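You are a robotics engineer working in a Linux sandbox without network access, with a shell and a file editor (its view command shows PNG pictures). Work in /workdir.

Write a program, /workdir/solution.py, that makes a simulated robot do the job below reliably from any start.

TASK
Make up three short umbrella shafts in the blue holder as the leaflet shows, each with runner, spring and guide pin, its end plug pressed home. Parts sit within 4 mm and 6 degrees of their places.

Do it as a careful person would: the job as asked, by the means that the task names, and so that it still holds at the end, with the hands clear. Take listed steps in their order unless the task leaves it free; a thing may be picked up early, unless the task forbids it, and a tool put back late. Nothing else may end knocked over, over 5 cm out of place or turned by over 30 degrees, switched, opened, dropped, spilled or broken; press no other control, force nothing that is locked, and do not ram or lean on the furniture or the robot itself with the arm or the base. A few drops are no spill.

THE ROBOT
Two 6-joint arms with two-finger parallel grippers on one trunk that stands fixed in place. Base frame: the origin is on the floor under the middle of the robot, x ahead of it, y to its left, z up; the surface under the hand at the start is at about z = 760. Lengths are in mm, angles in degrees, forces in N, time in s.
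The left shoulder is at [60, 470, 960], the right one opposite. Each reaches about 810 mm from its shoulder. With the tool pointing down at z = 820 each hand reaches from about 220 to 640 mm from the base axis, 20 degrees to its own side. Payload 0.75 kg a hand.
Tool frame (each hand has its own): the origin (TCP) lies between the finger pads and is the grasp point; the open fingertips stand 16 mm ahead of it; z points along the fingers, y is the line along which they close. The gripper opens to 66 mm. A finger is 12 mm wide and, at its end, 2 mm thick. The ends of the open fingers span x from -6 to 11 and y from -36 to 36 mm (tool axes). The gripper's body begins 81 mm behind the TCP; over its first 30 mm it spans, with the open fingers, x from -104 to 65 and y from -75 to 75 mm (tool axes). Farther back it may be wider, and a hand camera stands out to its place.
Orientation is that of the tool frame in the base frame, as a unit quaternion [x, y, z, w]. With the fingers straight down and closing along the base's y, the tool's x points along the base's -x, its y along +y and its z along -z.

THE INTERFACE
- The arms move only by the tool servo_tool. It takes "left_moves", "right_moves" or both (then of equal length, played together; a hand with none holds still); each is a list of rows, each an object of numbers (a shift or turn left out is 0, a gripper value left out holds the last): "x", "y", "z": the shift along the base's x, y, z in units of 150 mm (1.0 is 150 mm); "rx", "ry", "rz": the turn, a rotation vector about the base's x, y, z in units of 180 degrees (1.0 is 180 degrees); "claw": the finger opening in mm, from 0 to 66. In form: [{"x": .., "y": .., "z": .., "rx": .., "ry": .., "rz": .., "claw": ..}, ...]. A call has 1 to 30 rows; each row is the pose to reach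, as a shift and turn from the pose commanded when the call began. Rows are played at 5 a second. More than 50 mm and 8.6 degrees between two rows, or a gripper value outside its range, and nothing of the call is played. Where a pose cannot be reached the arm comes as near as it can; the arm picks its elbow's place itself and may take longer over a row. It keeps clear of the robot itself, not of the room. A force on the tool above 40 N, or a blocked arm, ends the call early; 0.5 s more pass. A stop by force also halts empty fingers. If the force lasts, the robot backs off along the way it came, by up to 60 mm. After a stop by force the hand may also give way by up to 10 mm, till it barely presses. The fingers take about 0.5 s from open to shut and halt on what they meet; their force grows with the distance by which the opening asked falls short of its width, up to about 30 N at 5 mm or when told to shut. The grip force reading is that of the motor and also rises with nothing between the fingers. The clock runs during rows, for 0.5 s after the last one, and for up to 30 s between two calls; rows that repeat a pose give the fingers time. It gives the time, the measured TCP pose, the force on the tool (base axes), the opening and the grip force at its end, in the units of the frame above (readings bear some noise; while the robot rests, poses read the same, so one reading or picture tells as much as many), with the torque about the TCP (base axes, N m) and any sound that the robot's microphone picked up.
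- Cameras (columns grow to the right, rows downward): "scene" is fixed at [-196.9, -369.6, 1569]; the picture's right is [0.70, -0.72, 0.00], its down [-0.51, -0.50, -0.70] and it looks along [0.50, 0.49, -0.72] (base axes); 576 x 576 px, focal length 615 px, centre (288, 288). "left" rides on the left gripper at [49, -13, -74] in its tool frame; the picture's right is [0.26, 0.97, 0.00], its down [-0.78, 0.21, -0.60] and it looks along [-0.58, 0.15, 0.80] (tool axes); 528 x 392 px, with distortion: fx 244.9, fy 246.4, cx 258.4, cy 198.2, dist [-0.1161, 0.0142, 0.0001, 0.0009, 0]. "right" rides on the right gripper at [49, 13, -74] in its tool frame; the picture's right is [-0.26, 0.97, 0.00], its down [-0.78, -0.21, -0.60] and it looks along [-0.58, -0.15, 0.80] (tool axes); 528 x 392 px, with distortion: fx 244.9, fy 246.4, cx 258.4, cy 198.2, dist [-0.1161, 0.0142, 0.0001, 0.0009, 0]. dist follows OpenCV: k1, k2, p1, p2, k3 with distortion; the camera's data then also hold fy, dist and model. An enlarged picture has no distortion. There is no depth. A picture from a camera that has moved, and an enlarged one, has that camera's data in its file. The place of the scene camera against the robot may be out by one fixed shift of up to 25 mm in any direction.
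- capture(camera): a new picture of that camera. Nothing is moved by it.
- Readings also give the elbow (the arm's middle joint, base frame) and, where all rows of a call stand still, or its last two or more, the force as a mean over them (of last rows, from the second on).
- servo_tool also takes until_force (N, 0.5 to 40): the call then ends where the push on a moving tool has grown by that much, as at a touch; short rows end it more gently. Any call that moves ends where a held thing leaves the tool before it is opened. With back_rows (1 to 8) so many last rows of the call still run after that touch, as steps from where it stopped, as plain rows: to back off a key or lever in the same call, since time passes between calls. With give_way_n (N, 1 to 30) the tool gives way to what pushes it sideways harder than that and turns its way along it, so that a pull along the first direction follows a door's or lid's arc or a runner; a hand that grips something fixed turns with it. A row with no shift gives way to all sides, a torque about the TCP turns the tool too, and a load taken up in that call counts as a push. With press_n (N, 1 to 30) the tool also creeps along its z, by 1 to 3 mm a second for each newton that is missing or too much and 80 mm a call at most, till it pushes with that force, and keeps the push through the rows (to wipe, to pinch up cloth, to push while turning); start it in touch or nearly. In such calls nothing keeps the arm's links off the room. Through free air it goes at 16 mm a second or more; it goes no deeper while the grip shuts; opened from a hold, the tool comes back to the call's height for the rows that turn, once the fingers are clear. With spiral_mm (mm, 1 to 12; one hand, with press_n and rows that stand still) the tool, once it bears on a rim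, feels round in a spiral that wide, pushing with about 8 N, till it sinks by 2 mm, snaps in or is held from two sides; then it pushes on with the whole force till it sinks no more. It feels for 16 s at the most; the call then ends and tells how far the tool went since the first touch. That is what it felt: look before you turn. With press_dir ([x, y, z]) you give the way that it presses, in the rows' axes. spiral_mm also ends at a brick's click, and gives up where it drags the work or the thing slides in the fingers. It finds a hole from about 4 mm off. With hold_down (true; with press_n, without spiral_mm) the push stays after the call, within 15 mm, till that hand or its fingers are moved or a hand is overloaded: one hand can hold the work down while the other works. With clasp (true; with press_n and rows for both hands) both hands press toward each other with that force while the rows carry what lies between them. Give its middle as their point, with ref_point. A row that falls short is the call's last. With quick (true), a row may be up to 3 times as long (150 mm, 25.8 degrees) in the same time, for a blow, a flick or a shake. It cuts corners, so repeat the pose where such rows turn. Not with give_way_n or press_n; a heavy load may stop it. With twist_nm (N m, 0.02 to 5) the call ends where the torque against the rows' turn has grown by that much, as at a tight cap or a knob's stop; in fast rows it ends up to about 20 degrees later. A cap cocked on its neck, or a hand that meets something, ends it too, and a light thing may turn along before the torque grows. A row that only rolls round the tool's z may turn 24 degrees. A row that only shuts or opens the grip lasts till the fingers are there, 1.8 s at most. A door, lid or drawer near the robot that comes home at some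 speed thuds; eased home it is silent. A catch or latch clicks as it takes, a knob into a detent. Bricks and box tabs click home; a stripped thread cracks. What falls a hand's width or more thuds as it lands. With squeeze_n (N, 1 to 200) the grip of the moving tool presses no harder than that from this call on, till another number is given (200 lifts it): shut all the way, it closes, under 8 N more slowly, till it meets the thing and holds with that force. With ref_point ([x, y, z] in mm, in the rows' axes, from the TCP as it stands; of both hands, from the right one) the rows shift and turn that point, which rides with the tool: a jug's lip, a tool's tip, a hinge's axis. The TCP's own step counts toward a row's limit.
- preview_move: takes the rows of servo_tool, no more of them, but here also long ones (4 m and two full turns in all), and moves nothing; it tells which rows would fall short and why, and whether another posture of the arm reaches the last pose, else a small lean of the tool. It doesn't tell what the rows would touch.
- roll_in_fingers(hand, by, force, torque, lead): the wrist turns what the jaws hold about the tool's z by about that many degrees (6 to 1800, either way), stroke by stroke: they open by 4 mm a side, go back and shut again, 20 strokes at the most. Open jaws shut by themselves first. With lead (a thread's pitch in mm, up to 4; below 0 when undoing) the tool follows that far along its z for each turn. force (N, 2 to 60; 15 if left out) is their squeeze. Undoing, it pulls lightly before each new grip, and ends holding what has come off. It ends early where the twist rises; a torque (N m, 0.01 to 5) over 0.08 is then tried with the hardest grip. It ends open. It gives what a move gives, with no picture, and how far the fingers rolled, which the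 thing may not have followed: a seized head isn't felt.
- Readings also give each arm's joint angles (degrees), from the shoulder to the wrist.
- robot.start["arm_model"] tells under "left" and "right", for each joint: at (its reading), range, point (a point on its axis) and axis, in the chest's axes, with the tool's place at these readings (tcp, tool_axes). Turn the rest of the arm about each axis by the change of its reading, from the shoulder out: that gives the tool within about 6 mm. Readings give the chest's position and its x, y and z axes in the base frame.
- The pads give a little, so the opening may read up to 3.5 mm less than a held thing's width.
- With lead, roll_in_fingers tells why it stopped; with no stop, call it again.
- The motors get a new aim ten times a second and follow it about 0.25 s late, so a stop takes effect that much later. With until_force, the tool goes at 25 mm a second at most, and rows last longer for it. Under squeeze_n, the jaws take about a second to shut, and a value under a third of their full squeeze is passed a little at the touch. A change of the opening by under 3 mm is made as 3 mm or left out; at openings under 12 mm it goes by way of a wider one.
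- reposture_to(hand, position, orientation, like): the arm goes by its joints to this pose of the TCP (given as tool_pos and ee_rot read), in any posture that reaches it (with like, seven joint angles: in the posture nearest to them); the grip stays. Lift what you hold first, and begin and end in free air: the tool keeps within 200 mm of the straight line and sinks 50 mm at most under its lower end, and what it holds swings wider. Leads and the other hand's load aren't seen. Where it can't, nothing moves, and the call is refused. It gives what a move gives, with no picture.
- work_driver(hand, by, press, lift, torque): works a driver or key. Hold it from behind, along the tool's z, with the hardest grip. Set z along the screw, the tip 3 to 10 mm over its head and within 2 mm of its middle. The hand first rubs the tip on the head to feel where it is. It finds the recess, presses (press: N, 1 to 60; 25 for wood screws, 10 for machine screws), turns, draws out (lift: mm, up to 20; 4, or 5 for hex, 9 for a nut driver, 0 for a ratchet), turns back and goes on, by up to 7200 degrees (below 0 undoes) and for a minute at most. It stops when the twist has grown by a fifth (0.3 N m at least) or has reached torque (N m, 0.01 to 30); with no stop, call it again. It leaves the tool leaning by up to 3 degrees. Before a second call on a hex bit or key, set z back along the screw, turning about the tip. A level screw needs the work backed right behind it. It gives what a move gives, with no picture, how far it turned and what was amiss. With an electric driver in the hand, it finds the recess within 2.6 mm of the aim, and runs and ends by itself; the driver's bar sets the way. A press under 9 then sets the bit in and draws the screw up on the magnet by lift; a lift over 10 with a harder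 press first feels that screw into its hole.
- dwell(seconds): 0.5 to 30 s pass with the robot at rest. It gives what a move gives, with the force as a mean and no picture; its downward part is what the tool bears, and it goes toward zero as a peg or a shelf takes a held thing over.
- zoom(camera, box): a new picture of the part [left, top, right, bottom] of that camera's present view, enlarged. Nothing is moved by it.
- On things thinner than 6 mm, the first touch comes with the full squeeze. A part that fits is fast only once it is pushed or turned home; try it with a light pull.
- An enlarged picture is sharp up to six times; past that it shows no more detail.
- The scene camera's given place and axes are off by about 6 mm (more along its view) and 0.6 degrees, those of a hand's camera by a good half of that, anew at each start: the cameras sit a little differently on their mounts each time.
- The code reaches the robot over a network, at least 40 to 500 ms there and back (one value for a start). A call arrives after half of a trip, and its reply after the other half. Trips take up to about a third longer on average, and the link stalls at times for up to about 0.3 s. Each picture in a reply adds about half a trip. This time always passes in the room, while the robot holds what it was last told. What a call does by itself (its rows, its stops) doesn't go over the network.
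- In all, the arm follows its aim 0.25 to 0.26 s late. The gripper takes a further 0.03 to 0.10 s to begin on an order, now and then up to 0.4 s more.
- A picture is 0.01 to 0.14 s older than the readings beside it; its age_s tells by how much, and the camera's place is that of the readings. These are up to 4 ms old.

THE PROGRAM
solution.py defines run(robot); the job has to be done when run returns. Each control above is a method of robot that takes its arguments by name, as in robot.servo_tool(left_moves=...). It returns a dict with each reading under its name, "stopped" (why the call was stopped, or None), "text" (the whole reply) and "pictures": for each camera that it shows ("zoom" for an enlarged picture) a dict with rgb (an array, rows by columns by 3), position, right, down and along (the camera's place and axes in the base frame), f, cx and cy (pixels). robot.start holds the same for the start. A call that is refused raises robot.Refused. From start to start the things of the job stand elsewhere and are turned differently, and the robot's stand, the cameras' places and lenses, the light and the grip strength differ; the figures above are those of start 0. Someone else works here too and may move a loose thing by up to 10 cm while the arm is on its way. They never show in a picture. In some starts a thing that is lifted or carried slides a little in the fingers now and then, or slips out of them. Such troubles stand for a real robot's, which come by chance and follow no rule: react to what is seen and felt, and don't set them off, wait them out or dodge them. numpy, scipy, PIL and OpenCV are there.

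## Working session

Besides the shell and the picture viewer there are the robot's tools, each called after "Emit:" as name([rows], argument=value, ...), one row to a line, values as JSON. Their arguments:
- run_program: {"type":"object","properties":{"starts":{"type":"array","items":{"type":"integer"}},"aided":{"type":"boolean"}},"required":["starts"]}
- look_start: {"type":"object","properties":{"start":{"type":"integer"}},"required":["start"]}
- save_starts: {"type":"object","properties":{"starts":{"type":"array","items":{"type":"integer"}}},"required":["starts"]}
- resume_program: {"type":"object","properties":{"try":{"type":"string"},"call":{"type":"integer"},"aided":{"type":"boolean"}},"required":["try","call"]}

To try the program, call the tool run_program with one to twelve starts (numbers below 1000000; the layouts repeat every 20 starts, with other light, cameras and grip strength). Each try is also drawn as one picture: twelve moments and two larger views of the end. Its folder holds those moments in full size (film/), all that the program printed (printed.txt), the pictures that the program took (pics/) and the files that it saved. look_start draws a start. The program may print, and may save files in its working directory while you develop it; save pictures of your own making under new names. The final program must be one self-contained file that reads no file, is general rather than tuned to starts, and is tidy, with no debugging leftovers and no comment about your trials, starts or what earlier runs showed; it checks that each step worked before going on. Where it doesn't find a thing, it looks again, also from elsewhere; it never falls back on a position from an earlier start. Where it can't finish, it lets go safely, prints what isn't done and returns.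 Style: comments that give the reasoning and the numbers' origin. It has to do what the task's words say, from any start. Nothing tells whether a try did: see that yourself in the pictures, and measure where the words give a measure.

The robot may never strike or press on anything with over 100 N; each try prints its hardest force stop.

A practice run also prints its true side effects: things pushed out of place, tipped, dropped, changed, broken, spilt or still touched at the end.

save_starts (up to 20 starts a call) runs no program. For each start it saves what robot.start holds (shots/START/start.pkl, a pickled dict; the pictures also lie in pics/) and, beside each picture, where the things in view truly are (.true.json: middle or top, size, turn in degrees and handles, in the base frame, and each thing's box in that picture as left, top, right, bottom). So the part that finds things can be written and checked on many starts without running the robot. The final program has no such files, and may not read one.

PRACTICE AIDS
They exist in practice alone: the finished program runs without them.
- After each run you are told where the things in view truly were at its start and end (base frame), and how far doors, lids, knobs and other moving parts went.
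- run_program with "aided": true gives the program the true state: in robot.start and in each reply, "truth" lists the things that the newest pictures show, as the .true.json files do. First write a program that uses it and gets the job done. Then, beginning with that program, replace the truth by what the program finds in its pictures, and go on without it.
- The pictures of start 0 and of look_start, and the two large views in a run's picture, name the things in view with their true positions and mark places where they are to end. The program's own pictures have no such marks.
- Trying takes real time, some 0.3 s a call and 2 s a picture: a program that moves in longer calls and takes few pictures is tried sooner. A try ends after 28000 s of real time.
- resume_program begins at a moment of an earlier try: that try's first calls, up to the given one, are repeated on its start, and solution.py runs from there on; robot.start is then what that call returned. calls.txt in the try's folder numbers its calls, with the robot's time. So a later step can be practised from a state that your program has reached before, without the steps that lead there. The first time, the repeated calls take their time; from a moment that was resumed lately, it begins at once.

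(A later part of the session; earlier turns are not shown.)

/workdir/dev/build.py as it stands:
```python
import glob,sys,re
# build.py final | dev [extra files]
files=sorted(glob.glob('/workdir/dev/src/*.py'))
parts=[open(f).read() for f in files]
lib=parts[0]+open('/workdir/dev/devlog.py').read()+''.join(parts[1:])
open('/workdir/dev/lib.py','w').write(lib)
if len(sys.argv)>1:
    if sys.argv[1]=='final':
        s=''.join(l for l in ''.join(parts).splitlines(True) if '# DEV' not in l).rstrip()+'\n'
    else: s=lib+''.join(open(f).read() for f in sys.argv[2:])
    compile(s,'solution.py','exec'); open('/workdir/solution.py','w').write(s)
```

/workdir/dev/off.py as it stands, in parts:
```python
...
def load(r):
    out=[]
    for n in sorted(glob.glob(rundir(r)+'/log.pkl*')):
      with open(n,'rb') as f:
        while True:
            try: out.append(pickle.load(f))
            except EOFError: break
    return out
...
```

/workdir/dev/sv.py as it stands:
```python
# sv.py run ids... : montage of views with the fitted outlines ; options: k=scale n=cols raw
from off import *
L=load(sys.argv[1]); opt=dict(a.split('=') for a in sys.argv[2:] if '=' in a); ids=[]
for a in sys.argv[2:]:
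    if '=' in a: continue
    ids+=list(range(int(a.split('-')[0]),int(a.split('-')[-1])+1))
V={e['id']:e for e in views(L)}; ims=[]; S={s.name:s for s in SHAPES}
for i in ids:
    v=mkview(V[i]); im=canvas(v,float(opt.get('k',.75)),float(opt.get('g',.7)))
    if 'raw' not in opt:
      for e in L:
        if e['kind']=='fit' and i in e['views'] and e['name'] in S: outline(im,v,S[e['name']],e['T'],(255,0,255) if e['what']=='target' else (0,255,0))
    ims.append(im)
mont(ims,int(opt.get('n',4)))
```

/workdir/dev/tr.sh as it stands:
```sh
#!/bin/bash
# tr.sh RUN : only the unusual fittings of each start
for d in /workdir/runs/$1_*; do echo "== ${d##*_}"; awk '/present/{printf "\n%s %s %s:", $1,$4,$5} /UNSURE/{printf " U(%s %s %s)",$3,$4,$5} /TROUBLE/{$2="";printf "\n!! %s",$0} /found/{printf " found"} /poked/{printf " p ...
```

Emit:
run_program(starts=[92,89,94,95,81,97,83,85,90,91,96,99])

```text
start 92: the program ran to its end; ended at 2078 s after 798 calls; force stops 0; side effects: none; picture: runs/030_start92/film.png
truly, at the start (base frame, mm): short shaft middle [266.0, 170.0, 780.0], turned -2.0 degrees; wide runner middle [341.0, 45.0, 776.0], turned 73.0 degrees; short spring middle [286.0, -259.0, 780.0], turned 0.0 degrees; white guide pin middle [407.0, -259.0, 790.0], turned -89.0 degrees; short shaft middle [303.0, 169.0, 780.0], turned -2.0 degrees; wide runner middle [235.0, 30.0, 776.0], turned 30.0 degrees; short spring middle [323.0, -259.0, 780.0], turned 0.0 degrees; white guide pin middle [408.0, -304.0, 790.0], turned -89.0 degrees; short shaft middle [340.0, 168.0, 780.0], turned -2.0 degrees; wide runner middle [351.0, -113.0, 776.0], turned -78.0 degrees; short spring middle [360.0, -259.0, 780.0], turned 0.0 degrees;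 white guide pin middle [409.0, -349.0, 790.0], turned -89.0 degrees; grey end plug middle [414.0, 59.0, 769.0], turned 93.0 degrees; grey end plug middle [318.0, -62.0, 769.0], turned -137.0 degrees; grey end plug middle [300.0, -168.0, 769.0], turned -94.0 degrees; wooden spring rest middle [323.0, -259.0, 771.0], turned -90.0 degrees
truly, at the end (base frame, mm): short shaft middle [412.0, -140.0, 843.0], turned -12.0 degrees; wide runner middle [411.0, -1.0, 832.0], turned 56.0 degrees; white guide pin middle [412.0, -140.0, 881.0], turned 34.0 degrees; short shaft middle [412.0, 0.0, 843.0], turned 22.0 degrees; wide runner middle [412.0, -69.0, 832.0], turned -105.0 degrees; short spring middle [412.0, -71.0, 836.0], turned -34.0 degrees; short shaft middle [412.0, -70.0, 843.0], turned 12.0 degrees; wide runner middle [412.0, -141.0, 832.0], turned 112.0 degrees; short spring middle [411.0, 0.0, 836.0], turned 32.0 degrees; grey end plug middle [412.0, -70.0, 920.0], turned -2.0 degrees; grey end plug middle [412.0, -1.0, 920.0], turned 180.0 degrees; grey end plug middle [412.0, -140.0, 920.0], turned 133.0 degrees; leaflet middle [481.0, 289.0, 893.0], turned -92.0 degrees; wooden guide block middle [408.0, -304.0, 772.0], turned -89.0 degrees; wooden spring rest middle [323.0, -259.0, 771.0], turned -90.0 degrees; umbrella shaft middle [561.0, -400.0, 778.0], turned -78.0 degrees
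Trying again: the shaft is not where it was last seen.
SOUND 474 heard: thud
SOUND 557 heard: thud
SOUND 711 heard: snap
SOUND 749 heard: snap
SOUND 789 heard: snap
All three shafts are made up.

start 89: the program ran to its end; ended at 1697 s after 668 calls; force stops 0; side effects: none; picture: runs/030_start89/film.png
truly, at the start (base frame, mm): short shaft middle [332.0, 278.0, 780.0], turned 1.0 degrees; wide runner middle [389.0, 59.0, 776.0], turned 29.0 degrees; short spring middle [327.0, -205.0, 780.0], turned 20.0 degrees; white guide pin middle [469.0, -167.0, 790.0], turned -93.0 degrees; short shaft middle [369.0, 278.0, 780.0], turned 1.0 degrees; wide runner middle [404.0, 135.0, 776.0], turned -172.0 degrees; short spring middle [362.0, -193.0, 780.0], turned 20.0 degrees; white guide pin middle [467.0, -212.0, 790.0], turned -93.0 degrees; short shaft middle [406.0, 279.0, 780.0], turned 1.0 degrees; wide runner middle [383.0, -26.0, 776.0], turned 118.0 degrees; short spring middle [397.0, -180.0, 780.0], turned 20.0 degrees; white guide pin middle [464.0, -257.0, 790.0], turned -93.0 degrees; grey end plug middle [315.0, 137.0, 769.0], turned -165.0 degrees; grey end plug middle [322.0, 30.0, 778.0], turned -90.0 degrees; grey end plug middle [294.0, -68.0, 769.0], turned -146.0 degrees; wooden spring rest middle [362.0, -193.0, 771.0], turned -70.0 degrees
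truly, at the end (base frame, mm): short shaft middle [462.0, -40.0, 843.0], turned 14.0 degrees; wide runner middle [463.0, 30.0, 832.0], turned 19.0 degrees; short spring middle [463.0, 99.0, 836.0], turned 27.0 degrees; short shaft middle [463.0, 30.0, 843.0], turned 26.0 degrees; wide runner middle [462.0, 100.0, 832.0], turned 166.0 degrees; short spring middle [462.0, -41.0, 836.0], turned 6.0 degrees; white guide pin middle [463.0, 30.0, 881.0], turned 126.0 degrees; short shaft middle [462.0, 100.0, 843.0], turned 30.0 degrees; wide runner middle [462.0, -40.0, 832.0], turned 122.0 degrees; short spring middle [463.0, 30.0, 836.0], turned -15.0 degrees; white guide pin middle [462.0, -40.0, 881.0], turned 78.0 degrees; grey end plug middle [462.0, -40.0, 920.0], turned 176.0 degrees; grey end plug middle [462.0, 100.0, 920.0], turned -90.0 degrees; grey end plug middle [463.0, 30.0, 920.0], turned 165.0 degrees; leaflet middle [543.0, 385.0, 893.0], turned -90.0 degrees; wooden shaft rest middle [369.0, 278.0, 771.0], turned -89.0 degrees
SOUND 365 heard: thud
SOUND 400 heard: thud
SOUND 585 heard: snap
SOUND 622 heard: snap
SOUND 659 heard: snap
All three shafts are made up.

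start 94: the program ran to its end; ended at 1656 s after 710 calls; force stops 0; side effects: none; picture: runs/030_start94/film.png
truly, at the start (base frame, mm): short shaft middle [323.0, 292.0, 780.0], turned 7.0 degrees; wide runner middle [392.0, 168.0, 776.0], turned 73.0 degrees; short spring middle [306.0, -167.0, 780.0], turned 0.0 degrees; white guide pin middle [485.0, -69.0, 790.0], turned -100.0 degrees; short shaft middle [360.0, 297.0, 780.0], turned 7.0 degrees; wide runner middle [387.0, 100.0, 776.0], turned -77.0 degrees; short spring middle [343.0, -167.0, 780.0], turned 0.0 degrees; white guide pin middle [477.0, -113.0, 790.0], turned -100.0 degrees; short shaft middle [397.0, 301.0, 780.0], turned 7.0 degrees; wide runner middle [369.0, 38.0, 776.0], turned 137.0 degrees; short spring middle [380.0, -167.0, 780.0], turned 0.0 degrees; white guide pin middle [469.0, -157.0, 790.0], turned -100.0 degrees; grey end plug middle [315.0, 167.0, 769.0], turned -171.0 degrees; grey end plug middle [312.0, 70.0, 778.0], turned -93.0 degrees; grey end plug middle [319.0, -42.0, 769.0], turned -144.0 degrees; wooden plug block middle [312.0, 70.0, 768.0], turned -93.0 degrees
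truly, at the end (base frame, mm): short shaft middle [462.0, 10.0, 843.0], turned 26.0 degrees; wide runner middle [462.0, 11.0, 832.0], turned 52.0 degrees; short spring middle [461.0, 150.0, 836.0], turned -9.0 degrees; short shaft middle [462.0, 79.0, 843.0], turned 32.0 degrees; wide runner middle [461.0, 150.0, 832.0], turned -92.0 degrees; short spring middle [461.0, 9.0, 836.0], turned -24.0 degrees; short shaft middle [462.0, 150.0, 843.0], turned 36.0 degrees; wide runner middle [463.0, 79.0, 832.0], turned 114.0 degrees; short spring middle [462.0, 80.0, 836.0], turned -13.0 degrees; white guide pin middle [462.0, 80.0, 881.0], turned -32.0 degrees; grey end plug middle [462.0, 79.0, 920.0], turned -161.0 degrees; grey end plug middle [462.0, 150.0, 920.0], turned -99.0 degrees; grey end plug middle [462.0, 10.0, 920.0], turned -153.0 degrees; leaflet middle [543.0, 430.0, 893.0], turned -89.0 degrees; wooden shaft rest middle [359.0, 297.0, 771.0], turned -83.0 degrees; wooden spring rest middle [343.0, -167.0, 771.0], turned -90.0 degrees
SOUND 628 heard: snap
SOUND 664 heard: snap
SOUND 701 heard: snap
All three shafts are made up.

start 95: the program ran to its end; ended at 2448 s after 1024 calls; force stops 0; side effects: none; picture: runs/030_start95/film.png
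truly, at the start (base frame, mm): short shaft middle [312.0, 198.0, 780.0], turned -6.0 degrees; wide runner middle [393.0, 47.0, 776.0], turned -52.0 degrees; short spring middle [307.0, -291.0, 780.0], turned -6.0 degrees; white guide pin middle [466.0, -246.0, 790.0], turned -88.0 degrees; short shaft middle [349.0, 194.0, 780.0], turned -6.0 degrees; wide runner middle [386.0, -95.0, 776.0], turned -95.0 degrees; short spring middle [344.0, -296.0, 780.0], turned -6.0 degrees; white guide pin middle [468.0, -291.0, 790.0], turned -88.0 degrees; short shaft middle [386.0, 190.0, 780.0], turned -6.0 degrees; wide runner middle [390.0, -156.0, 776.0], turned -1.0 degrees; short spring middle [381.0, -300.0, 780.0], turned -6.0 degrees; white guide pin middle [469.0, -336.0, 790.0], turned -88.0 degrees; grey end plug middle [306.0, 33.0, 769.0], turned 144.0 degrees; grey end plug middle [322.0, -70.0, 778.0], turned -90.0 degrees; grey end plug middle [315.0, -186.0, 769.0], turned -178.0 degrees; wooden plug block middle [322.0, -70.0, 768.0], turned -90.0 degrees
truly, at the end (base frame, mm): short shaft middle [462.0, 0.0, 843.0], turned 27.0 degrees; wide runner middle [462.0, -140.0, 832.0], turned 69.0 degrees; short spring middle [462.0, -141.0, 836.0], turned -60.0 degrees; short shaft middle [462.0, -70.0, 843.0], turned 8.0 degrees; wide runner middle [462.0, 0.0, 832.0], turned -84.0 degrees; short spring middle [462.0, -70.0, 836.0], turned -39.0 degrees; white guide pin middle [462.0, -141.0, 881.0], turned 41.0 degrees; short shaft middle [462.0, -141.0, 843.0], turned -15.0 degrees; wide runner middle [462.0, -71.0, 832.0], turned 22.0 degrees; short spring middle [463.0, 1.0, 836.0], turned 30.0 degrees; grey end plug middle [462.0, -70.0, 920.0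], turned 148.0 degrees; grey end plug middle [462.0, 0.0, 920.0], turned -47.0 degrees; grey end plug middle [462.0, -141.0, 920.0], turned 126.0 degrees; leaflet middle [543.0, 288.0, 893.0], turned -89.0 degrees; wooden spring rest middle [342.0, -295.0, 771.0], turned -96.0 degrees; wooden guide block middle [469.0, -291.0, 772.0], turned -88.0 degrees
SOUND 694 heard: thud
SOUND 737 heard: thud
Trying again: the guide pin is not where it was last seen.
Trying again: the end plug cannot be fitted as it is held.
SOUND 938 heard: snap
SOUND 979 heard: snap
SOUND 1015 heard: snap
All three shafts are made up.

start 81: the program ran to its end; ended at 2074 s after 814 calls; force stops 0; side effects: none; picture: runs/030_start81/film.png
truly, at the start (base frame, mm): short shaft middle [269.0, 266.0, 780.0], turned -1.0 degrees; wide runner middle [323.0, 149.0, 776.0], turned 30.0 degrees; short spring middle [279.0, -217.0, 780.0], turned -14.0 degrees; white guide pin middle [429.0, -126.0, 790.0], turned -90.0 degrees; short shaft middle [306.0, 266.0, 780.0], turned -1.0 degrees; wide runner middle [470.0, 56.0, 776.0], turned -54.0 degrees; short spring middle [315.0, -226.0, 780.0], turned -14.0 degrees; white guide pin middle [429.0, -171.0, 790.0], turned -90.0 degrees; short shaft middle [343.0, 265.0, 780.0], turned -1.0 degrees; wide runner middle [327.0, 9.0, 776.0], turned -76.0 degrees; short spring middle [351.0, -234.0, 780.0], turned -14.0 degrees; white guide pin middle [429.0, -216.0, 790.0], turned -90.0 degrees; grey end plug middle [351.0, 74.0, 769.0], turned -6.0 degrees; grey end plug middle [341.0, 34.0, 769.0], turned -16.0 degrees; grey end plug middle [366.0, -40.0, 771.0], turned 151.0 degrees; wooden shaft rest middle [306.0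, 266.0, 771.0], turned -91.0 degrees
truly, at the end (base frame, mm): short shaft middle [412.0, 100.0, 843.0], turned 31.0 degrees; wide runner middle [412.0, 30.0, 832.0], turned 14.0 degrees; white guide pin middle [412.0, 100.0, 881.0], turned 144.0 degrees; short shaft middle [412.0, 30.0, 843.0], turned 26.0 degrees; wide runner middle [412.0, 99.0, 832.0], turned -98.0 degrees; white guide pin middle [412.0, 30.0, 881.0], turned 113.0 degrees; short shaft middle [412.0, -40.0, 843.0], turned 17.0 degrees; wide runner middle [413.0, -40.0, 832.0], turned 61.0 degrees; short spring middle [413.0, -40.0, 836.0], turned 18.0 degrees; grey end plug middle [412.0, 30.0, 920.0], turned 64.0 degrees; grey end plug middle [412.0, -40.0, 920.0], turned -44.0 degrees; grey end plug middle [412.0, 100.0, 920.0], turned -62.0 degrees; leaflet middle [493.0, 385.0, 893.0], turned -90.0 degrees; wooden shaft rest middle [306.0, 266.0, 771.0], turned -90.0 degrees; wooden spring rest middle [315.0, -226.0, 771.0], turned -104.0 degrees; umbrella shaft middle [561.0, -300.0, 778.0], turned -78.0 degrees
SOUND 723 heard: snap
SOUND 761 heard: snap
SOUND 804 heard: snap
All three shafts are made up.

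start 97: the program ran to its end; ended at 2117 s after 737 calls; force stops 0; side effects: none; picture: runs/030_start97/film.png
truly, at the start (base frame, mm): short shaft middle [269.0, 231.0, 780.0], turned 12.0 degrees; wide runner middle [337.0, 90.0, 776.0], turned -90.0 degrees; short spring middle [281.0, -184.0, 780.0], turned 0.0 degrees; white guide pin middle [418.0, -134.0, 790.0], turned -83.0 degrees; short shaft middle [305.0, 239.0, 780.0], turned 12.0 degrees; wide runner middle [337.0, -5.0, 776.0], turned -93.0 degrees; short spring middle [318.0, -184.0, 780.0], turned 0.0 degrees; white guide pin middle [423.0, -179.0, 790.0], turned -83.0 degrees; short shaft middle [341.0, 246.0, 780.0], turned 12.0 degrees; wide runner middle [369.0, -79.0, 776.0], turned -30.0 degrees; short spring middle [355.0, -184.0, 780.0], turned 0.0 degrees; white guide pin middle [429.0, -224.0, 790.0], turned -83.0 degrees; grey end plug middle [317.0, 110.0, 769.0], turned -168.0 degrees; grey end plug middle [279.0, 67.0, 778.0], turned -100.0 degrees; grey end plug middle [341.0, 44.0, 769.0], turned -87.0 degrees; wooden spring rest middle [318.0, -184.0, 771.0], turned -90.0 degrees
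truly, at the end (base frame, mm): short shaft middle [412.0, -40.0, 843.0], turned 21.0 degrees; wide runner middle [412.0, 99.0, 832.0], turned -155.0 degrees; short spring middle [412.0, 30.0, 836.0], turned -9.0 degrees; white guide pin middle [412.0, 100.0, 881.0], turned 160.0 degrees; short shaft middle [412.0, 30.0, 843.0], turned 24.0 degrees; wide runner middle [412.0, 29.0, 832.0], turned -91.0 degrees; short spring middle [412.0, -39.0, 836.0], turned -24.0 degrees; white guide pin middle [412.0, 30.0, 881.0], turned 83.0 degrees; short shaft middle [412.0, 100.0, 843.0], turned 34.0 degrees; wide runner middle [413.0, -40.0, 832.0], turned 102.0 degrees; short spring middle [411.0, 100.0, 836.0], turned -15.0 degrees; white guide pin middle [412.0, -40.0, 881.0], turned 66.0 degrees; grey end plug middle [412.0, 100.0, 920.0], turned 113.0 degrees; grey end plug middle [412.0, 30.0, 920.0], turned -111.0 degrees; grey end plug middle [412.0, -40.0, 920.0], turned 175.0 degrees; leaflet middle [493.0, 370.0, 893.0], turned -90.0 degrees
Trying again: no good hold of the end plug was found.
SOUND 375 heard: thud
SOUND 418 heard: thud
SOUND 622 heard: snap
SOUND 664 heard: snap
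SOUND 728 heard: snap
All three shafts are made up.

start 83: the program ran to its end; ended at 1979 s after 812 calls; force stops 0; side effects: none; picture: runs/030_start83/film.png
truly, at the start (base frame, mm): short shaft middle [266.0, 181.0, 780.0], turned 3.0 degrees; wide runner middle [345.0, 45.0, 776.0], turned -98.0 degrees; short spring middle [286.0, -328.0, 780.0], turned 8.0 degrees; white guide pin middle [444.0, -262.0, 790.0], turned -95.0 degrees; short shaft middle [303.0, 183.0, 780.0], turned 3.0 degrees; wide runner middle [349.0, -69.0, 776.0], turned -100.0 degrees; short spring middle [322.0, -323.0, 780.0], turned 8.0 degrees; white guide pin middle [439.0, -306.0, 790.0], turned -95.0 degrees; short shaft middle [340.0, 185.0, 780.0], turned 3.0 degrees; wide runner middle [402.0, -211.0, 776.0], turned -90.0 degrees; short spring middle [359.0, -318.0, 780.0], turned 8.0 degrees; white guide pin middle [435.0, -351.0, 790.0], turned -95.0 degrees; grey end plug middle [258.0, 37.0, 769.0], turned 146.0 degrees; grey end plug middle [269.0, -67.0, 778.0], turned -80.0 degrees; grey end plug middle [334.0, -167.0, 769.0], turned 167.0 degrees; wooden plug block middle [269.0, -67.0, 768.0], turned -80.0 degrees
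truly, at the end (base frame, mm): short shaft middle [412.0, -140.0, 843.0], turned -15.0 degrees; wide runner middle [411.0, -140.0, 832.0], turned 26.0 degrees; white guide pin middle [412.0, -69.0, 881.0], turned 22.0 degrees; short shaft middle [412.0, -70.0, 843.0], turned 14.0 degrees; wide runner middle [412.0, -69.0, 832.0], turned -53.0 degrees; short spring middle [412.0, -69.0, 836.0], turned -13.0 degrees; white guide pin middle [413.0, -140.0, 881.0], turned 51.0 degrees; short shaft middle [412.0, 0.0, 843.0], turned 22.0 degrees; wide runner middle [412.0, 0.0, 832.0], turned 127.0 degrees; short spring middle [413.0, -140.0, 836.0], turned -59.0 degrees; white guide pin middle [412.0, 1.0, 881.0], turned 107.0 degrees; grey end plug middle [412.0, -70.0, 920.0], turned 155.0 degrees; grey end plug middle [412.0, 0.0, 920.0], turned 43.0 degrees; grey end plug middle [412.0, -140.0, 920.0], turned 106.0 degrees; leaflet middle [493.0, 285.0, 893.0], turned -90.0 degrees; wooden guide block middle [439.0, -306.0, 772.0], turned -96.0 degrees
SOUND 485 heard: thud
SOUND 720 heard: snap
SOUND 767 heard: snap
SOUND 804 heard: snap
All three shafts are made up.

start 85: the program ran to its end; ended at 1928 s after 778 calls; force stops 0; side effects: none; picture: runs/030_start85/film.png
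truly, at the start (base frame, mm): short shaft middle [263.0, 260.0, 780.0], turned -2.0 degrees; wide runner middle [336.0, 83.0, 776.0], turned -52.0 degrees; short spring middle [280.0, -177.0, 780.0], turned 5.0 degrees; white guide pin middle [437.0, -111.0, 790.0], turned -90.0 degrees; short shaft middle [300.0, 259.0, 780.0], turned -2.0 degrees; wide runner middle [321.0, -5.0, 776.0], turned -107.0 degrees; short spring middle [316.0, -174.0, 780.0], turned 5.0 degrees; white guide pin middle [437.0, -156.0, 790.0], turned -90.0 degrees; short shaft middle [337.0, 257.0, 780.0], turned -2.0 degrees; wide runner middle [310.0, -57.0, 776.0], turned -30.0 degrees; short spring middle [353.0, -171.0, 780.0], turned 5.0 degrees; white guide pin middle [437.0, -201.0, 790.0], turned -90.0 degrees; grey end plug middle [258.0, 140.0, 778.0], turned -81.0 degrees; grey end plug middle [265.0, 95.0, 778.0], turned -81.0 degrees; grey end plug middle [240.0, -42.0, 769.0], turned 173.0 degrees; wooden guide block middle [438.0, -156.0, 772.0], turned -90.0 degrees
truly, at the end (base frame, mm): short shaft middle [412.0, -40.0, 843.0], turned 18.0 degrees; wide runner middle [413.0, 100.0, 832.0], turned -67.0 degrees; white guide pin middle [412.0, 100.0, 881.0], turned 167.0 degrees; short shaft middle [412.0, 100.0, 843.0], turned 31.0 degrees; wide runner middle [413.0, 29.0, 832.0], turned -102.0 degrees; short spring middle [412.0, 30.0, 836.0], turned -20.0 degrees; white guide pin middle [412.0, -39.0, 881.0], turned 76.0 degrees; short shaft middle [412.0, 30.0, 843.0], turned 26.0 degrees; wide runner middle [413.0, -39.0, 832.0], turned 108.0 degrees; short spring middle [412.0, -39.0, 836.0], turned -38.0 degrees; white guide pin middle [412.0, 30.0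, 881.0], turned 105.0 degrees; grey end plug middle [413.0, 30.0, 920.0], turned 54.0 degrees; grey end plug middle [413.0, 100.0, 920.0], turned 81.0 degrees; grey end plug middle [412.0, -40.0, 920.0], turned -117.0 degrees; leaflet middle [494.0, 369.0, 893.0], turned -92.0 degrees; wooden shaft rest middle [301.0, 259.0, 771.0], turned -92.0 degrees
SOUND 459 heard: thud
Trying again: the end plug is not where it was last seen.
SOUND 692 heard: snap
SOUND 731 heard: snap
SOUND 769 heard: snap
All three shafts are made up.

start 90: the program ran to its end; ended at 2219 s after 1045 calls; force stops 0; side effects: none; picture: runs/030_start90/film.png
truly, at the start (base frame, mm): short shaft middle [299.0, 264.0, 780.0], turned 4.0 degrees; wide runner middle [534.0, 145.0, 776.0], turned -138.0 degrees; short spring middle [307.0, -141.0, 780.0], turned 4.0 degrees; white guide pin middle [446.0, -89.0, 790.0], turned -91.0 degrees; short shaft middle [336.0, 267.0, 780.0], turned 4.0 degrees; wide runner middle [370.0, 114.0, 776.0], turned -121.0 degrees; short spring middle [343.0, -139.0, 780.0], turned 4.0 degrees; white guide pin middle [445.0, -134.0, 790.0], turned -91.0 degrees; short shaft middle [372.0, 269.0, 780.0], turned 4.0 degrees; wide runner middle [378.0, 28.0, 776.0], turned 74.0 degrees; short spring middle [380.0, -136.0, 780.0], turned 4.0 degrees; white guide pin middle [445.0, -179.0, 790.0], turned -91.0 degrees; grey end plug middle [452.0, 32.0, 777.0], turned -153.0 degrees; grey end plug middle [305.0, 78.0, 778.0], turned -90.0 degrees; grey end plug middle [344.0, -43.0, 769.0], turned 161.0 degrees; wooden spring rest middle [343.0, -139.0, 771.0], turned -86.0 degrees
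truly, at the end (base frame, mm): short shaft middle [462.0, 10.0, 843.0], turned 29.0 degrees; wide runner middle [462.0, 80.0, 832.0], turned -116.0 degrees; short spring middle [461.0, 79.0, 836.0], turned 122.0 degrees; white guide pin middle [462.0, 79.0, 881.0], turned 12.0 degrees; short shaft middle [462.0, 150.0, 843.0], turned 31.0 degrees; wide runner middle [463.0, 10.0, 832.0], turned -170.0 degrees; short spring middle [462.0, 11.0, 836.0], turned -16.0 degrees; white guide pin middle [462.0, 150.0, 881.0], turned -27.0 degrees; short shaft middle [462.0, 80.0, 843.0], turned 64.0 degrees; wide runner middle [462.0, 150.0, 832.0], turned 68.0 degrees; short spring middle [461.0, 150.0, 836.0], turned -9.0 degrees; white guide pin middle [462.0, 11.0, 881.0], turned 118.0 degrees; grey end plug middle [462.0, 80.0, 920.0], turned -169.0 degrees; grey end plug middle [462.0, 150.0, 920.0], turned -81.0 degrees; grey end plug middle [462.0, 10.0, 920.0], turned -163.0 degrees; leaflet middle [543.0, 435.0, 893.0], turned -90.0 degrees
SOUND 805 heard: thud
SOUND 965 heard: snap
SOUND 1002 heard: snap
SOUND 1037 heard: snap
All three shafts are made up.

start 91: the program ran to its end; ended at 2135 s after 819 calls; force stops 0; side effects: none; picture: runs/030_start91/film.png
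truly, at the start (base frame, mm): short shaft middle [332.0, 341.0, 780.0], turned 5.0 degrees; wide runner middle [501.0, 171.0, 776.0], turned -24.0 degrees; short spring middle [311.0, -108.0, 780.0], turned 1.0 degrees; white guide pin middle [449.0, -93.0, 790.0], turned -84.0 degrees; short shaft middle [369.0, 345.0, 780.0], turned 5.0 degrees; wide runner middle [341.0, 57.0, 776.0], turned -121.0 degrees; short spring middle [348.0, -107.0, 780.0], turned 1.0 degrees; white guide pin middle [454.0, -138.0, 790.0], turned -84.0 degrees; short shaft middle [405.0, 348.0, 780.0], turned 5.0 degrees; wide runner middle [458.0, -37.0, 776.0], turned 90.0 degrees; short spring middle [385.0, -106.0, 780.0], turned 1.0 degrees; white guide pin middle [458.0, -183.0, 790.0], turned -84.0 degrees; grey end plug middle [339.0, 156.0, 769.0], turned -103.0 degrees; grey end plug middle [401.0, 180.0, 778.0], turned -88.0 degrees; grey end plug middle [337.0, 7.0, 769.0], turned 107.0 degrees; wooden shaft rest middle [369.0, 345.0, 771.0], turned -85.0 degrees
truly, at the end (base frame, mm): short shaft middle [462.0, 80.0, 843.0], turned 34.0 degrees; wide runner middle [463.0, 80.0, 832.0], turned 177.0 degrees; short shaft middle [462.0, 10.0, 843.0], turned 26.0 degrees; wide runner middle [462.0, 9.0, 832.0], turned -128.0 degrees; short shaft middle [462.0, 150.0, 843.0], turned 30.0 degrees; wide runner middle [461.0, 150.0, 832.0], turned 111.0 degrees; grey end plug middle [462.0, 80.0, 920.0], turned -156.0 degrees; grey end plug middle [462.0, 150.0, 920.0], turned -91.0 degrees; grey end plug middle [462.0, 10.0, 920.0], turned 149.0 degrees; leaflet middle [544.0, 436.0, 893.0], turned -90.0 degrees; wooden shaft rest middle [368.0, 345.0, 771.0], turned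 -85.0 degrees; wooden plug block middle [401.0, 180.0, 768.0], turned -88.0 degrees; wooden guide block middle [454.0, -138.0, 772.0], turned -84.0 degrees; umbrella shaft middle [611.0, -250.0, 778.0], turned -78.0 degrees; umbrella shaft middle [629.0, -262.0, 779.0], turned -80.0 degrees; wooden spring rest middle [347.0, -107.0, 771.0], turned -88.0 degrees
SOUND 528 heard: thud
Trying again: the end plug is no longer where it was.
Trying again: the end plug is not where it was last seen.
SOUND 735 heard: snap
SOUND 774 heard: snap
SOUND 810 heard: snap
All three shafts are made up.

start 96: the program ran to its end; ended at 1581 s after 550 calls; force stops 0; side effects: none; picture: runs/030_start96/film.png
truly, at the start (base frame, mm): short shaft middle [256.0, 293.0, 780.0], turned -4.0 degrees; wide runner middle [307.0, 138.0, 776.0], turned -170.0 degrees; short spring middle [276.0, -140.0, 780.0], turned -13.0 degrees; white guide pin middle [432.0, -91.0, 790.0], turned -95.0 degrees; short shaft middle [293.0, 291.0, 780.0], turned -4.0 degrees; wide runner middle [313.0, 3.0, 776.0], turned -57.0 degrees; short spring middle [312.0, -148.0, 780.0], turned -13.0 degrees; white guide pin middle [428.0, -136.0, 790.0], turned -95.0 degrees; short shaft middle [329.0, 288.0, 780.0], turned -4.0 degrees; wide runner middle [370.0, -41.0, 776.0], turned -171.0 degrees; short spring middle [348.0, -156.0, 780.0], turned -13.0 degrees; white guide pin middle [424.0, -181.0, 790.0], turned -95.0 degrees; grey end plug middle [253.0, 110.0, 778.0], turned -93.0 degrees; grey end plug middle [251.0, 65.0, 778.0], turned -93.0 degrees; grey end plug middle [249.0, 20.0, 778.0], turned -93.0 degrees; wooden spring rest middle [312.0, -148.0, 771.0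], turned -103.0 degrees
truly, at the end (base frame, mm): short shaft middle [412.0, 10.0, 843.0], turned 22.0 degrees; wide runner middle [412.0, 81.0, 832.0], turned 174.0 degrees; short spring middle [412.0, 10.0, 836.0], turned -24.0 degrees; white guide pin middle [432.0, -91.0, 790.0], turned -96.0 degrees; short shaft middle [412.0, 80.0, 843.0], turned 27.0 degrees; wide runner middle [413.0, 150.0, 832.0], turned -67.0 degrees; short spring middle [412.0, 80.0, 836.0], turned 53.0 degrees; white guide pin middle [428.0, -136.0, 790.0], turned -96.0 degrees; short shaft middle [412.0, 150.0, 843.0], turned 35.0 degrees; wide runner middle [412.0, 11.0, 832.0], turned -164.0 degrees; short spring middle [412.0, 150.0, 836.0], turned 96.0 degrees; white guide pin middle [412.0, 9.0, 881.0], turned 84.0 degrees; grey end plug middle [253.0, 110.0, 778.0], turned -93.0 degrees; grey end plug middle [251.0, 65.0, 778.0], turned -93.0 degrees; grey end plug middle [249.0, 20.0, 778.0], turned -93.0 degrees; leaflet middle [488.0, 423.0, 893.0], turned -89.0 degrees
SOUND 356 heard: thud
SOUND 432 heard: thud
Trying again: the guide pin is no longer where it was.
Trying again: the guide pin is no longer where it was.
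Trying again: the guide pin is not where it was last seen.
Trying again: the guide pin is not where it was last seen.
Trying again: the guide pin is no longer where it was.
Trying again: the guide pin is no longer where it was.
Trying again: the guide pin is no longer where it was.
Stopped: the guide pin is no longer where it was.
Not done: guide pin 2, guide pin 3, end plug 1, end plug 2, end plug 3.

start 99: the program ran to its end; ended at 1862 s after 750 calls; force stops 0; side effects: none; picture: runs/030_start99/film.png
truly, at the start (base frame, mm): short shaft middle [247.0, 199.0, 780.0], turned -2.0 degrees; wide runner middle [316.0, 88.0, 776.0], turned -92.0 degrees; short spring middle [277.0, -186.0, 780.0], turned 5.0 degrees; white guide pin middle [424.0, -130.0, 790.0], turned -85.0 degrees; short shaft middle [284.0, 197.0, 780.0], turned -2.0 degrees; wide runner middle [337.0, 30.0, 776.0], turned -90.0 degrees; short spring middle [314.0, -183.0, 780.0], turned 5.0 degrees; white guide pin middle [427.0, -175.0, 790.0], turned -85.0 degrees; short shaft middle [321.0, 196.0, 780.0], turned -2.0 degrees; wide runner middle [340.0, -45.0, 776.0], turned -98.0 degrees; short spring middle [351.0, -180.0, 780.0], turned 5.0 degrees; white guide pin middle [431.0, -219.0, 790.0], turned -85.0 degrees; grey end plug middle [364.0, 116.0, 769.0], turned 169.0 degrees; grey end plug middle [274.0, -26.0, 778.0], turned -102.0 degrees; grey end plug middle [357.0, -78.0, 769.0], turned -167.0 degrees; wooden spring rest middle [314.0, -183.0, 771.0], turned -85.0 degrees
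truly, at the end (base frame, mm): short shaft middle [412.0, 100.0, 843.0], turned 30.0 degrees; wide runner middle [411.0, 30.0, 832.0], turned -112.0 degrees; white guide pin middle [412.0, 100.0, 881.0], turned 145.0 degrees; short shaft middle [412.0, -40.0, 843.0], turned 23.0 degrees; wide runner middle [412.0, -41.0, 832.0], turned -94.0 degrees; short spring middle [412.0, 99.0, 836.0], turned 75.0 degrees; white guide pin middle [413.0, -40.0, 881.0], turned 121.0 degrees; short shaft middle [412.0, 30.0, 843.0], turned 23.0 degrees; wide runner middle [412.0, 100.0, 832.0], turned -95.0 degrees; short spring middle [413.0, 30.0, 836.0], turned -25.0 degrees; white guide pin middle [412.0, 29.0, 881.0], turned 31.0 degrees; grey end plug middle [412.0, 30.0, 920.0], turned -137.0 degrees; grey end plug middle [412.0, -40.0, 920.0], turned -127.0 degrees; grey end plug middle [412.0, 100.0, 920.0], turned 23.0 degrees; leaflet middle [493.0, 373.0, 893.0], turned -91.0 degrees; umbrella shaft middle [561.0, -300.0, 778.0], turned -78.0 degrees
Trying again: the end plug is not where it was last seen.
SOUND 404 heard: thud
SOUND 440 heard: thud
SOUND 629 heard: snap
SOUND 684 heard: snap
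SOUND 741 heard: snap
All three shafts are made up.
```

```bash
cd /workdir/dev; ./tr.sh 030 | cut -c1-420; cat > t36.py <<'E'
from off import *
L=load(sys.argv[1])
for e in L:
    if e['kind']=='fit' and e['name']==sys.argv[2] and e['what'] in('locate','last'): print(e['what'],e['views'],e['shares'],e['T'][:3,3],e['T'][:3,2])
E
python3 t36.py 30_96 'guide pin'
```

```text
== start81
167 end plug: shift 3.8
192 shaft 0: p-3.8 p-2.7 p-2.7 p-2.3 p-4.9 l-27.7 R0.78@-27.5
287 shaft 2: p-2.8 p-6.9 l-27.7 R0.82@-27.5
330 runner 0: p-5.6 l-23.2 p-29.0 l-41.3 l-55.2 l-69.3 l-86.1 l-98.8 R0.70@-101.9
410 runner 2: p-4.0 l-23.9 p-23.9 p-31.1 l-46.0 l-60.2 l-74.5 l-89.9 l-101.4 R0.83@-102.0
== start83
114 shaft 0: p-3.2 p-4.2 l-27.6 R0.86@-26.6
163 shaft 1: p-3.5 p-6.9 l-27.3 R0.78@-27.3
204 shaft 2: p-2.9 p-5.5 l-27.7 R0.90@-27.7
613 end plug: p-6.1 U(v185 72/79 51/100) U(v187 70/77 52/100) p-7.0 U(v189 91/80 79/90) U(v191 90/78 55/88) p-6.6 U(v193 90/79 79/100) p-1.1 p-1.1 p-5.0 U(v203 67/78 66/100) s20 s25 R0.99@-8.4
732 end plug: U(v214 86/74 56/23) p-4.1 s15 s20 R0.67@-8.0
== start85
110 shaft 0: p-3.0 p-2.6 p-1.6 p-5.1 l-26.3 R0.73@-27.5
168 shaft 1: p-4.1 p-2.9 p-3.3 p-5.7 l-27.6 R0.83@-27.6
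256 runner 0: p-5.3 l-15.8 p-19.8 l-28.5 l-29.1 R0.69@-101.9
!! 622  TROUBLE the end plug is not where it was last seen found
641 end plug: shift 3.1
== start89
162 shaft 2: p-2.3 p-5.5 l-27.4 R0.78@-28.3
205 runner 0: p-2.7 p-5.1 l-31.2 l-42.7 l-56.4 l-70.6 l-84.5 l-100.9 R0.66@-101.3
== start90
135 end plug: shift 3.6
158 shaft 0: p-3.4 p-7.0 l-27.2 R0.78@-27.8
239 shaft 2: p-3.2 p-7.5 l-28.0 R0.95@-28.3
327 runner 1: p-6.7 l-18.2 p-18.4 p-18.3 p-18.9 p-18.7 p-18.7 p-18.7 p-18.6 p-18.9 p-18.8 p-18.8 p-18.7 p-18.9 p-19.0 p-19.1 p-18.0 p-16.5 p-18.1 p-16.5 p-24.0 p-20.4 R0.84@-102.6
== start91
162 shaft 0: p-2.8 p-3.1 p-8.3 l-27.7 R0.75@-27.5
371 runner 2: p-5.0 l-24.7 p-30.5 l-46.7 l-62.8 l-77.9 l-93.0 l-102.5 R0.68@-101.8
536 guide pin: p-5.5 l-17.7 p-20.2 l-26.5 l-35.4 R0.20@-46.7
!! 659  TROUBLE the end plug is no longer where it was
!! 664  TROUBLE the end plug is not where it was last seen found
682 end plug: shift 4.7
== start92
93 end plug: shift 4.5
141 end plug: shift 3.2
!! 170  TROUBLE the shaft is not where it was last seen found
253 shaft 2: p-2.3 p-3.9 p-3.5 p-5.1 l-27.5 R0.85@-27.9
349 runner 1: p-3.6 l-23.8 p-28.2 l-42.6 l-57.0 l-71.4 l-86.4 l-101.6 R0.73@-102.0
398 runner 2: p-4.0 l-23.6 p-30.2 l-47.6 l-62.8 l-80.2 l-95.8 l-101.3 R0.73@-101.5
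602 guide pin: p-6.1 l-17.8 p-22.3 l-34.4 R0.22@-45.0
== start94
136 shaft 1: p-2.8 p-5.7 l-28.0 R0.89@-27.7
214 runner 0: p-1.0 p-4.7 l-23.2 p-28.9 l-45.4 l-61.0 l-76.9 l-92.6 l-101.5 R0.58@-101.5
267 runner 1: p-3.8 l-24.0 p-26.7 l-30.6 l-45.4 l-60.6 l-75.7 l-91.1 l-100.7 R0.73@-101.6
310 runner 2: p-6.0 l-22.8 p-22.9 p-27.7 l-44.0 l-58.1 l-74.1 l-88.9 l-100.6 R0.67@-101.3
490 guide pin: p-4.7 l-17.5 p-22.2 l-37.3 R0.23@-46.6
560 guide pin: p-6.6 l-17.5 p-17.8 p-24.6 l-37.8 R0.21@-43.7
== start95
103 shaft 0: p-3.0 p-7.1 l-27.6 R0.75@-27.6
156 shaft 1: p-3.1 p-2.3 p-0.9 p-2.7 p-5.4 l-27.9 R0.83@-27.6
318 runner 1: p-6.9 l-23.3 p-26.7 l-32.8 l-48.0 l-64.1 l-80.1 l-95.5 l-101.1 R0.65@-102.0
373 runner 2: p-5.2 l-23.2 p-31.1 l-48.1 l-64.0 l-79.8 l-92.4 l-101.2 R0.77@-101.3 found found found
!! 819  TROUBLE the guide pin is not where it was last seen found
835 guide pin: p-1.7 p-5.5 l-26.7 l-35.3 R0.93@-44.0 p-46.6 l-44.2 R0.14@-45.5
!! 905  TROUBLE the end plug cannot be fitted as it is held
== start96
133 shaft 1: p-2.7 p-5.7 l-27.9 R0.81@-27.8
204 runner 0: p-4.1 l-23.2 p-30.1 l-43.9 l-59.2 l-72.7 l-87.8 l-101.4 R0.71@-101.8
!! 480  TROUBLE the guide pin is no longer where it was
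!! 487  TROUBLE the guide pin is no longer where it was
!! 491  TROUBLE the guide pin is not where it was last seen found
!! 507  TROUBLE the guide pin is not where it was last seen found
!! 527  TROUBLE the guide pin is no longer where it was
!! 534  TROUBLE the guide pin is no longer where it was
!! 542  TROUBLE the guide pin is no longer where it was
!! 549  TROUBLE the guide pin is no longer where it was
== start97
89 end plug: shift inf
94 end plug: shift inf
99 end plug: shift inf
104 end plug: shift inf
!! 104  TROUBLE no good hold of the end plug was found found
215 runner 0: p-5.5 l-23.5 p-23.7 p-28.2 l-41.9 l-57.2 l-71.1 l-87.2 l-101.7 R0.63@-102.0
385 spring 1: p-7.0 l-15.9 p-23.5 l-24.3 R0.24@-104.4
471 guide pin: p-5.8 l-17.7 p-20.4 l-25.3 l-34.7 R0.31@-46.5
555 guide pin: p-2.8 l-18.3 p-21.9 l-25.9 l-34.1 R0.19@-46.2
676 end plug: shift 6.6
== start99
!! 93  TROUBLE the end plug is not where it was last seen found
117 end plug: shift 6.0
237 runner 0: p-3.4 l-23.5 p-23.6 p-28.4 l-45.7 l-59.6 l-73.4 l-88.0 l-101.4 R0.61@-101.9
533 guide pin: p-4.8 l-16.9 p-20.7 l-24.8 l-33.5 R0.27@-45.8
locate [142, 143] 41/77 [   9.92 -260.33    4.74] [-0.03 -0.    1.  ]
last [144] 96 [  10.61 -259.9     4.61] [-0.03 -0.    1.  ]
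locate [153, 154] 58/92 [  14.25 -216.11    4.74] [-0.03  0.01  1.  ]
last [155] 34 [  14.1  -216.21    4.73] [-0.04  0.01  1.  ]
locate [156, 157] 42/90 [  14.2  -216.58    5.06] [-0.03  0.01  1.  ]
last [158] 34 [  13.89 -216.15    4.87] [-0.04  0.01  1.  ]
locate [159, 160] 26/81 [  14.14 -215.6     5.04] [-0.04 -0.01  1.  ]
locate [164, 165] 94/70 [  14.06 -216.69    5.18] [-0.03  0.    1.  ]
locate [166, 167] 21/78 [  14.3  -216.47    5.15] [-0.03  0.01  1.  ]
locate [171, 172] 94/68 [  14.65 -216.9     5.18] [-0.04  0.01  1.  ]
locate [173, 174] 74/95 [  14.67 -216.41    4.79] [-0.04  0.01  1.  ]
last [175] 32 [  14.32 -216.18    4.67] [-0.04  0.01  1.  ]
locate [176, 177] 44/89 [  14.15 -215.99    4.75] [-0.03  0.    1.  ]
last [178] 30 [  13.6  -216.31    4.65] [-0.03  0.    1.  ]
locate [179, 180] 46/74 [  14.53 -216.27    4.92] [-0.04  0.    1.  ]
last [181] 30 [  14.33 -215.69    4.73] [-0.04  0.01  1.  ]
locate [182, 183] 52/84 [  14.26 -216.31    4.72] [-0.03  0.01  1.  ]
last [184] 31 [  14.09 -216.37    4.64] [-0.03  0.01  1.  ]
```

```bash
cd /workdir/dev; cat src/35_fit.py; python3 sv.py 30_96 155 159 166 181 k=.85; cp /tmp/a.png /tmp/b.png; sed -n '/^613/,/^72[0-9]/p' /workdir/runs/030_start83/say.txt | cut -c1-150
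```

```text
# ------------------------------------------------------------ edge fitting

def coil_picture(view, T):
    """A picture in which a spring lying roughly as T looks solid: along its axis,
    the difference between the lightest and the darkest of each turn."""
    X = apply(T, vec(0, 0, np.arange(0, SPRING.length, COIL_PITCH)))
    turns = np.diff(view.project(X), axis=0) * view.frames(X)[1:, None]
    half = np.rint(0.65 * turns[norm(turns).argmax()]).astype(int)
    size = np.abs(half).max()
    stroke = cv2.line(np.zeros((2 * size + 1,) * 2, np.uint8), (size - half).tolist(), (size + half).tolist(), 1)
    ripple = cv2.morphologyEx(view.tone, cv2.MORPH_CLOSE, stroke) - cv2.morphologyEx(view.tone, cv2.MORPH_OPEN, stroke)
    return 90 * ripple / (ripple + 40), ramp(ripple.max(-1), 8, 25)


def edge_look(inner, outer, colour):
    """How much (0 to 1) two colours look like the inside and the outside of an edge of this class."""
    # Light off the bench tints the parts' sides, but they stay colder or darker than it is.
    colder = ramp(warmth_of(outer) - warmth_of(inner), 0.04, 0.12) * ramp(warmth_of(inner), 0.24, 0.17)
    darker = ramp(inner.max(-1) / (outer.max(-1) + 1), 0.8, 0.55) * ramp(inner.max(-1), 80, 55)
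    signs = np.dstack([colour_classes(inner) * (1 - 0.5 * colour_classes(outer)), colder, darker, np.ones_like(darker)])
    trust = np.c_[np.eye(6, 4), [[0, 0, 0], [0, 1, 0], [0.8, 0.6, 0], [0.8, 0, 0], [0, 1, 0], [0, 0, 0.8]]]
    return (signs * trust[colour, None]).max(-1)


def edge_profiles(shape, T, view, reach, others):
    """Looks across each visible edge of a shape at T, `reach` mm to both sides.

    Returns how each edge point would move (in search steps) as T is nudged, how
    much the picture looks like that edge at each step, and a step's length in pixels.
    """
    eye = view.T[:3, 3]
    X, tangent, outward, colour = shape.edges(apply(inv(T), [eye])[0])
    X, tangent, outward = apply(T, X), tangent @ T[:3, :3].T, outward @ T[:3, :3].T
    keep = view.shows(X)
    for other in others:
        if other is not view.arm:
            keep &= ~other.hides(X, eye)
    if keep.sum() < 5:
        return np.zeros((0, 6)), np.zeros((0, 2 * STEPS + 1)), np.zeros(0)
    X, tangent, outward, colour = X[keep], tangent[keep], outward[keep], colour[keep]
    u = view.project(X)
    along = unit(view.project(X + 0.01 * tangent) - u)
    across = along[:, ::-1] * [-1, 1]
    across *= np.sign(np.sum(across * (view.project(X + 0.01 * outward) - u), 1) + 1e-12)[:, None]
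    pull = np.stack([np.sum((view.project(X + 0.01 * e) - u) * across, 1) / 0.01 for e in np.eye(3)], 1)
    step = np.maximum(reach * norm(pull), 3) / STEPS
    line = u[:, None] + np.arange(-STEPS, STEPS + 1)[:, None] * (across * step[:, None])[:, None]
    half = (across * np.maximum(step, 1.1)[:, None])[:, None]
    tone, coils = coil_picture(view, T) if shape is SPRING else (view.tone, None)
    change = sum(sample(tone, line + k * along[:, None] + half)
                 - sample(tone, line + k * along[:, None] - half) for k in (-2, 0, 2)) / 3
    contrast = np.maximum(norm(change) - 4, 0)    # 4 is the cameras' grain
    inner, outer = (sample(view.rgb if coils is None else coils, line + k * half) for k in (-2, 2))
    look = edge_look(inner, outer, colour) if coils is None else inner * (1 - 0.5 * outer)
    score = contrast / (contrast + 14) * (0.15 + 0.85 * cv2.dilate(look, np.ones((1, 5), np.uint8)))
    return np.c_[pull, np.cross(X - T[:3, 3], pull)] / step[:, None], score, step


STEPS = 12


class Fit(collections.namedtuple("Fit", "T info hits shifts")):
    """A pose and its information matrix. For each view: how well each
    visible edge point agrees, and how far off that view has the shape."""

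    @property
    def share(self):
        hits = np.concatenate(self.hits)
        return hits.sum() / max(len(hits), 30)

    @property
    def least_share(self):
        """A wrong pose often suits one view, but hardly ever two. A view that shows next to nothing is left out."""
        return min((hits.mean() for hits in self.hits if len(hits) >= 25), default=0.0)

    @property
    def support(self):
        """Unlike the share, this does not favour a pose that hides its edges."""
        return np.sum(np.concatenate(self.hits) - 0.3)


def fit_shape(shape, T, spread, views, others=(), reaches=(4, 2, 1, 0.6)):
    """Fits a shape's pose to its edges in these views, starting from T.

    `spread` is the expected error of T (mm and radians, as in nudged). As the calibration is
    good to about 0.7 mm, each of several views may have the shape shifted by that much.
    """
    start, size = T, 6 + 3 * len(views)
    spread = np.r_[spread, np.full(size - 6, 0.7 if len(views) > 1 else 1e-3)]
    prior, shifts = np.diag(spread ** -2.0), np.zeros((len(views), 3))
    for reach in reaches:
        profiles = [edge_profiles(shape, shifted(T, d), view, reach, others) for view, d in zip(views, shifts)]
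        counts = [len(profile[0]) for profile in profiles]
        if sum(counts) < 12:
            return Fit(start, prior[:6, :6], [np.zeros(1)] * max(len(views), 1), 0 * shifts)
        J, score, step = map(np.concatenate, zip(*profiles))
        J = np.c_[J, block_diag(*(profile[0][:, :3] for profile in profiles))]
        rows, offset, x = np.arange(len(J)), np.r_[gap(T, start), shifts.ravel()], np.zeros(size)
        if reach > 1.5:
            # Far out, the nearest edge is often a wrong one: try many poses and keep the best.
            cover = np.linalg.inv(prior + J.T @ J / len(J) / (0.4 * STEPS) ** 2)
            for width in (2.0, 1.2, 0.7):
                trials = x + RNG.standard_normal((500, size)) @ np.linalg.cholesky(cover).T * width / 2
                soft = cv2.GaussianBlur(np.pad(score, ((0, 0), (1, 1))), (13, 1), width)
                soft[:, [0, -1]] = 0
                at = np.clip(np.rint(trials @ J.T).astype(int) + STEPS + 1, 0, 2 * STEPS + 2)
                merit = soft[rows, at].mean(1) - 0.002 * np.sum(((offset + trials) / spread) ** 2, 1)
                x = trials[np.argsort(-merit)[:6]].mean(0)
        left, mid, right = score[:, :-2], score[:, 1:-1], score[:, 2:]
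        peak = np.where((mid >= left) & (mid > right), mid, 0)
        where = np.arange(1 - STEPS, STEPS) + np.clip(
            0.5 * (left - right) / np.minimum(left - 2 * mid + right, -1e-9), -0.5, 0.5)
        noise = np.maximum(0.6 / step, 0.7)    # in steps
        for _ in range(6):
            miss = where - (J @ x)[:, None]
            pick = np.argmax(peak / (1 + (miss / (4 * noise[:, None])) ** 2), 1)
            miss, strength = miss[rows, pick], ramp(peak[rows, pick], 0.08, 0.45)
            weight = strength / (1 + (miss / noise) ** 2) / noise ** 2
            # Neighbouring points share their errors, so each counts for a fifth.
            info = J.T @ (J * weight[:, None]) / 5
            x = x + np.linalg.solve(info + prior, J.T @ (weight * miss) / 5 - prior @ (offset + x))
        T, shifts = nudged(T, x[:6]), shifts + x[6:].reshape(-1, 3)
    hits = np.split(strength * (np.abs(miss) < 2 * noise), np.cumsum(counts)[:-1])
    return Fit(T, (info + prior)[:6, :6], hits, shifts)


613 1443s present end plug 0 [-127.9,-118.3,9.8] [-0.1,1.0,-0.0] 0.6 right
626 1472s    v181 74/71 61/97 moved [1.4,-1.7,0.3] [-2.4,0.2] mouth [0.5,-0.6] off [0.8,-1.9] 18.0
629 1476s    v183 68/66 47/78 moved [-0.2,1.0,-0.0] [0.5,-1.1] mouth [0.0,0.2] off [-0.2,1.8] 5.3
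634 1481s    settled [0.3,0.4] 2.5 aim [0.0,0.0]
635 1483s    poked [-0.2,-0.2] -6.1
637 1485s    v185 72/79 51/100 UNSURE
639 1487s    v187 70/77 52/100 UNSURE
646 1496s    settled [0.4,0.0] 3.4 aim [0.2,0.2]
647 1497s    poked [0.7,0.6] -7.0
649 1499s    v189 91/80 79/90 UNSURE
651 1502s    v191 90/78 55/88 UNSURE
662 1515s    settled [0.0,-0.7] 3.3 aim [-0.3,-0.2]
663 1517s    poked [-1.5,0.6] -6.6
665 1519s    v193 90/79 79/100 UNSURE
667 1521s    v195 77/78 43/100 moved [-1.8,-5.3,-1.4] [-4.9,0.3] mouth [-1.3,-0.2] off [-2.6,-3.7] -8.0
682 1538s    settled [0.6,0.3] 3.2 aim [0.2,0.2]
683 1539s    poked [1.8,0.1] -1.1
685 1541s    v197 77/69 28/85 moved [0.4,0.3,0.2] [0.1,0.4] mouth [1.1,-0.0] off [1.1,0.5] -0.9
700 1557s    settled [1.0,0.2] 3.5 aim [0.4,0.1]
701 1558s    poked [2.4,0.3] -1.1
703 1560s    v199 75/77 51/46 moved [1.5,1.0,1.1] [1.9,1.3] mouth [1.0,-0.0] off [3.0,1.2] 0.2
705 1563s    v201 72/74 60/89 moved [0.1,3.1,0.5] [4.5,-2.7] mouth [0.0,0.1] off [3.5,4.2] 0.8
711 1570s    settled [0.2,0.1] 4.8 aim [-0.1,0.0]
712 1572s    poked [-0.2,-0.3] -5.0
714 1574s    v203 67/78 66/100 UNSURE
716 1576s    v205 68/80 66/100 moved [0.1,0.3,-0.0] [0.1,0.6] mouth [-0.3,-0.3] off [0.4,0.2] -5.1
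717 1579s    push 5 [-0.4,0.4] -7.3 [3.1,4.4,1.4] 16.2 
718 1582s    push 10 [0.2,-0.2] -7.3 [-3.0,-6.5,2.8] 16.2 
719 1584s    push 15 [0.7,-0.7] -7.5 [1.9,4.3,10.3] 16.2 
720 1586s    push 20 [0.1,-0.0] -8.6 [-0.2,2.2,12.7] 16.2 snap
```

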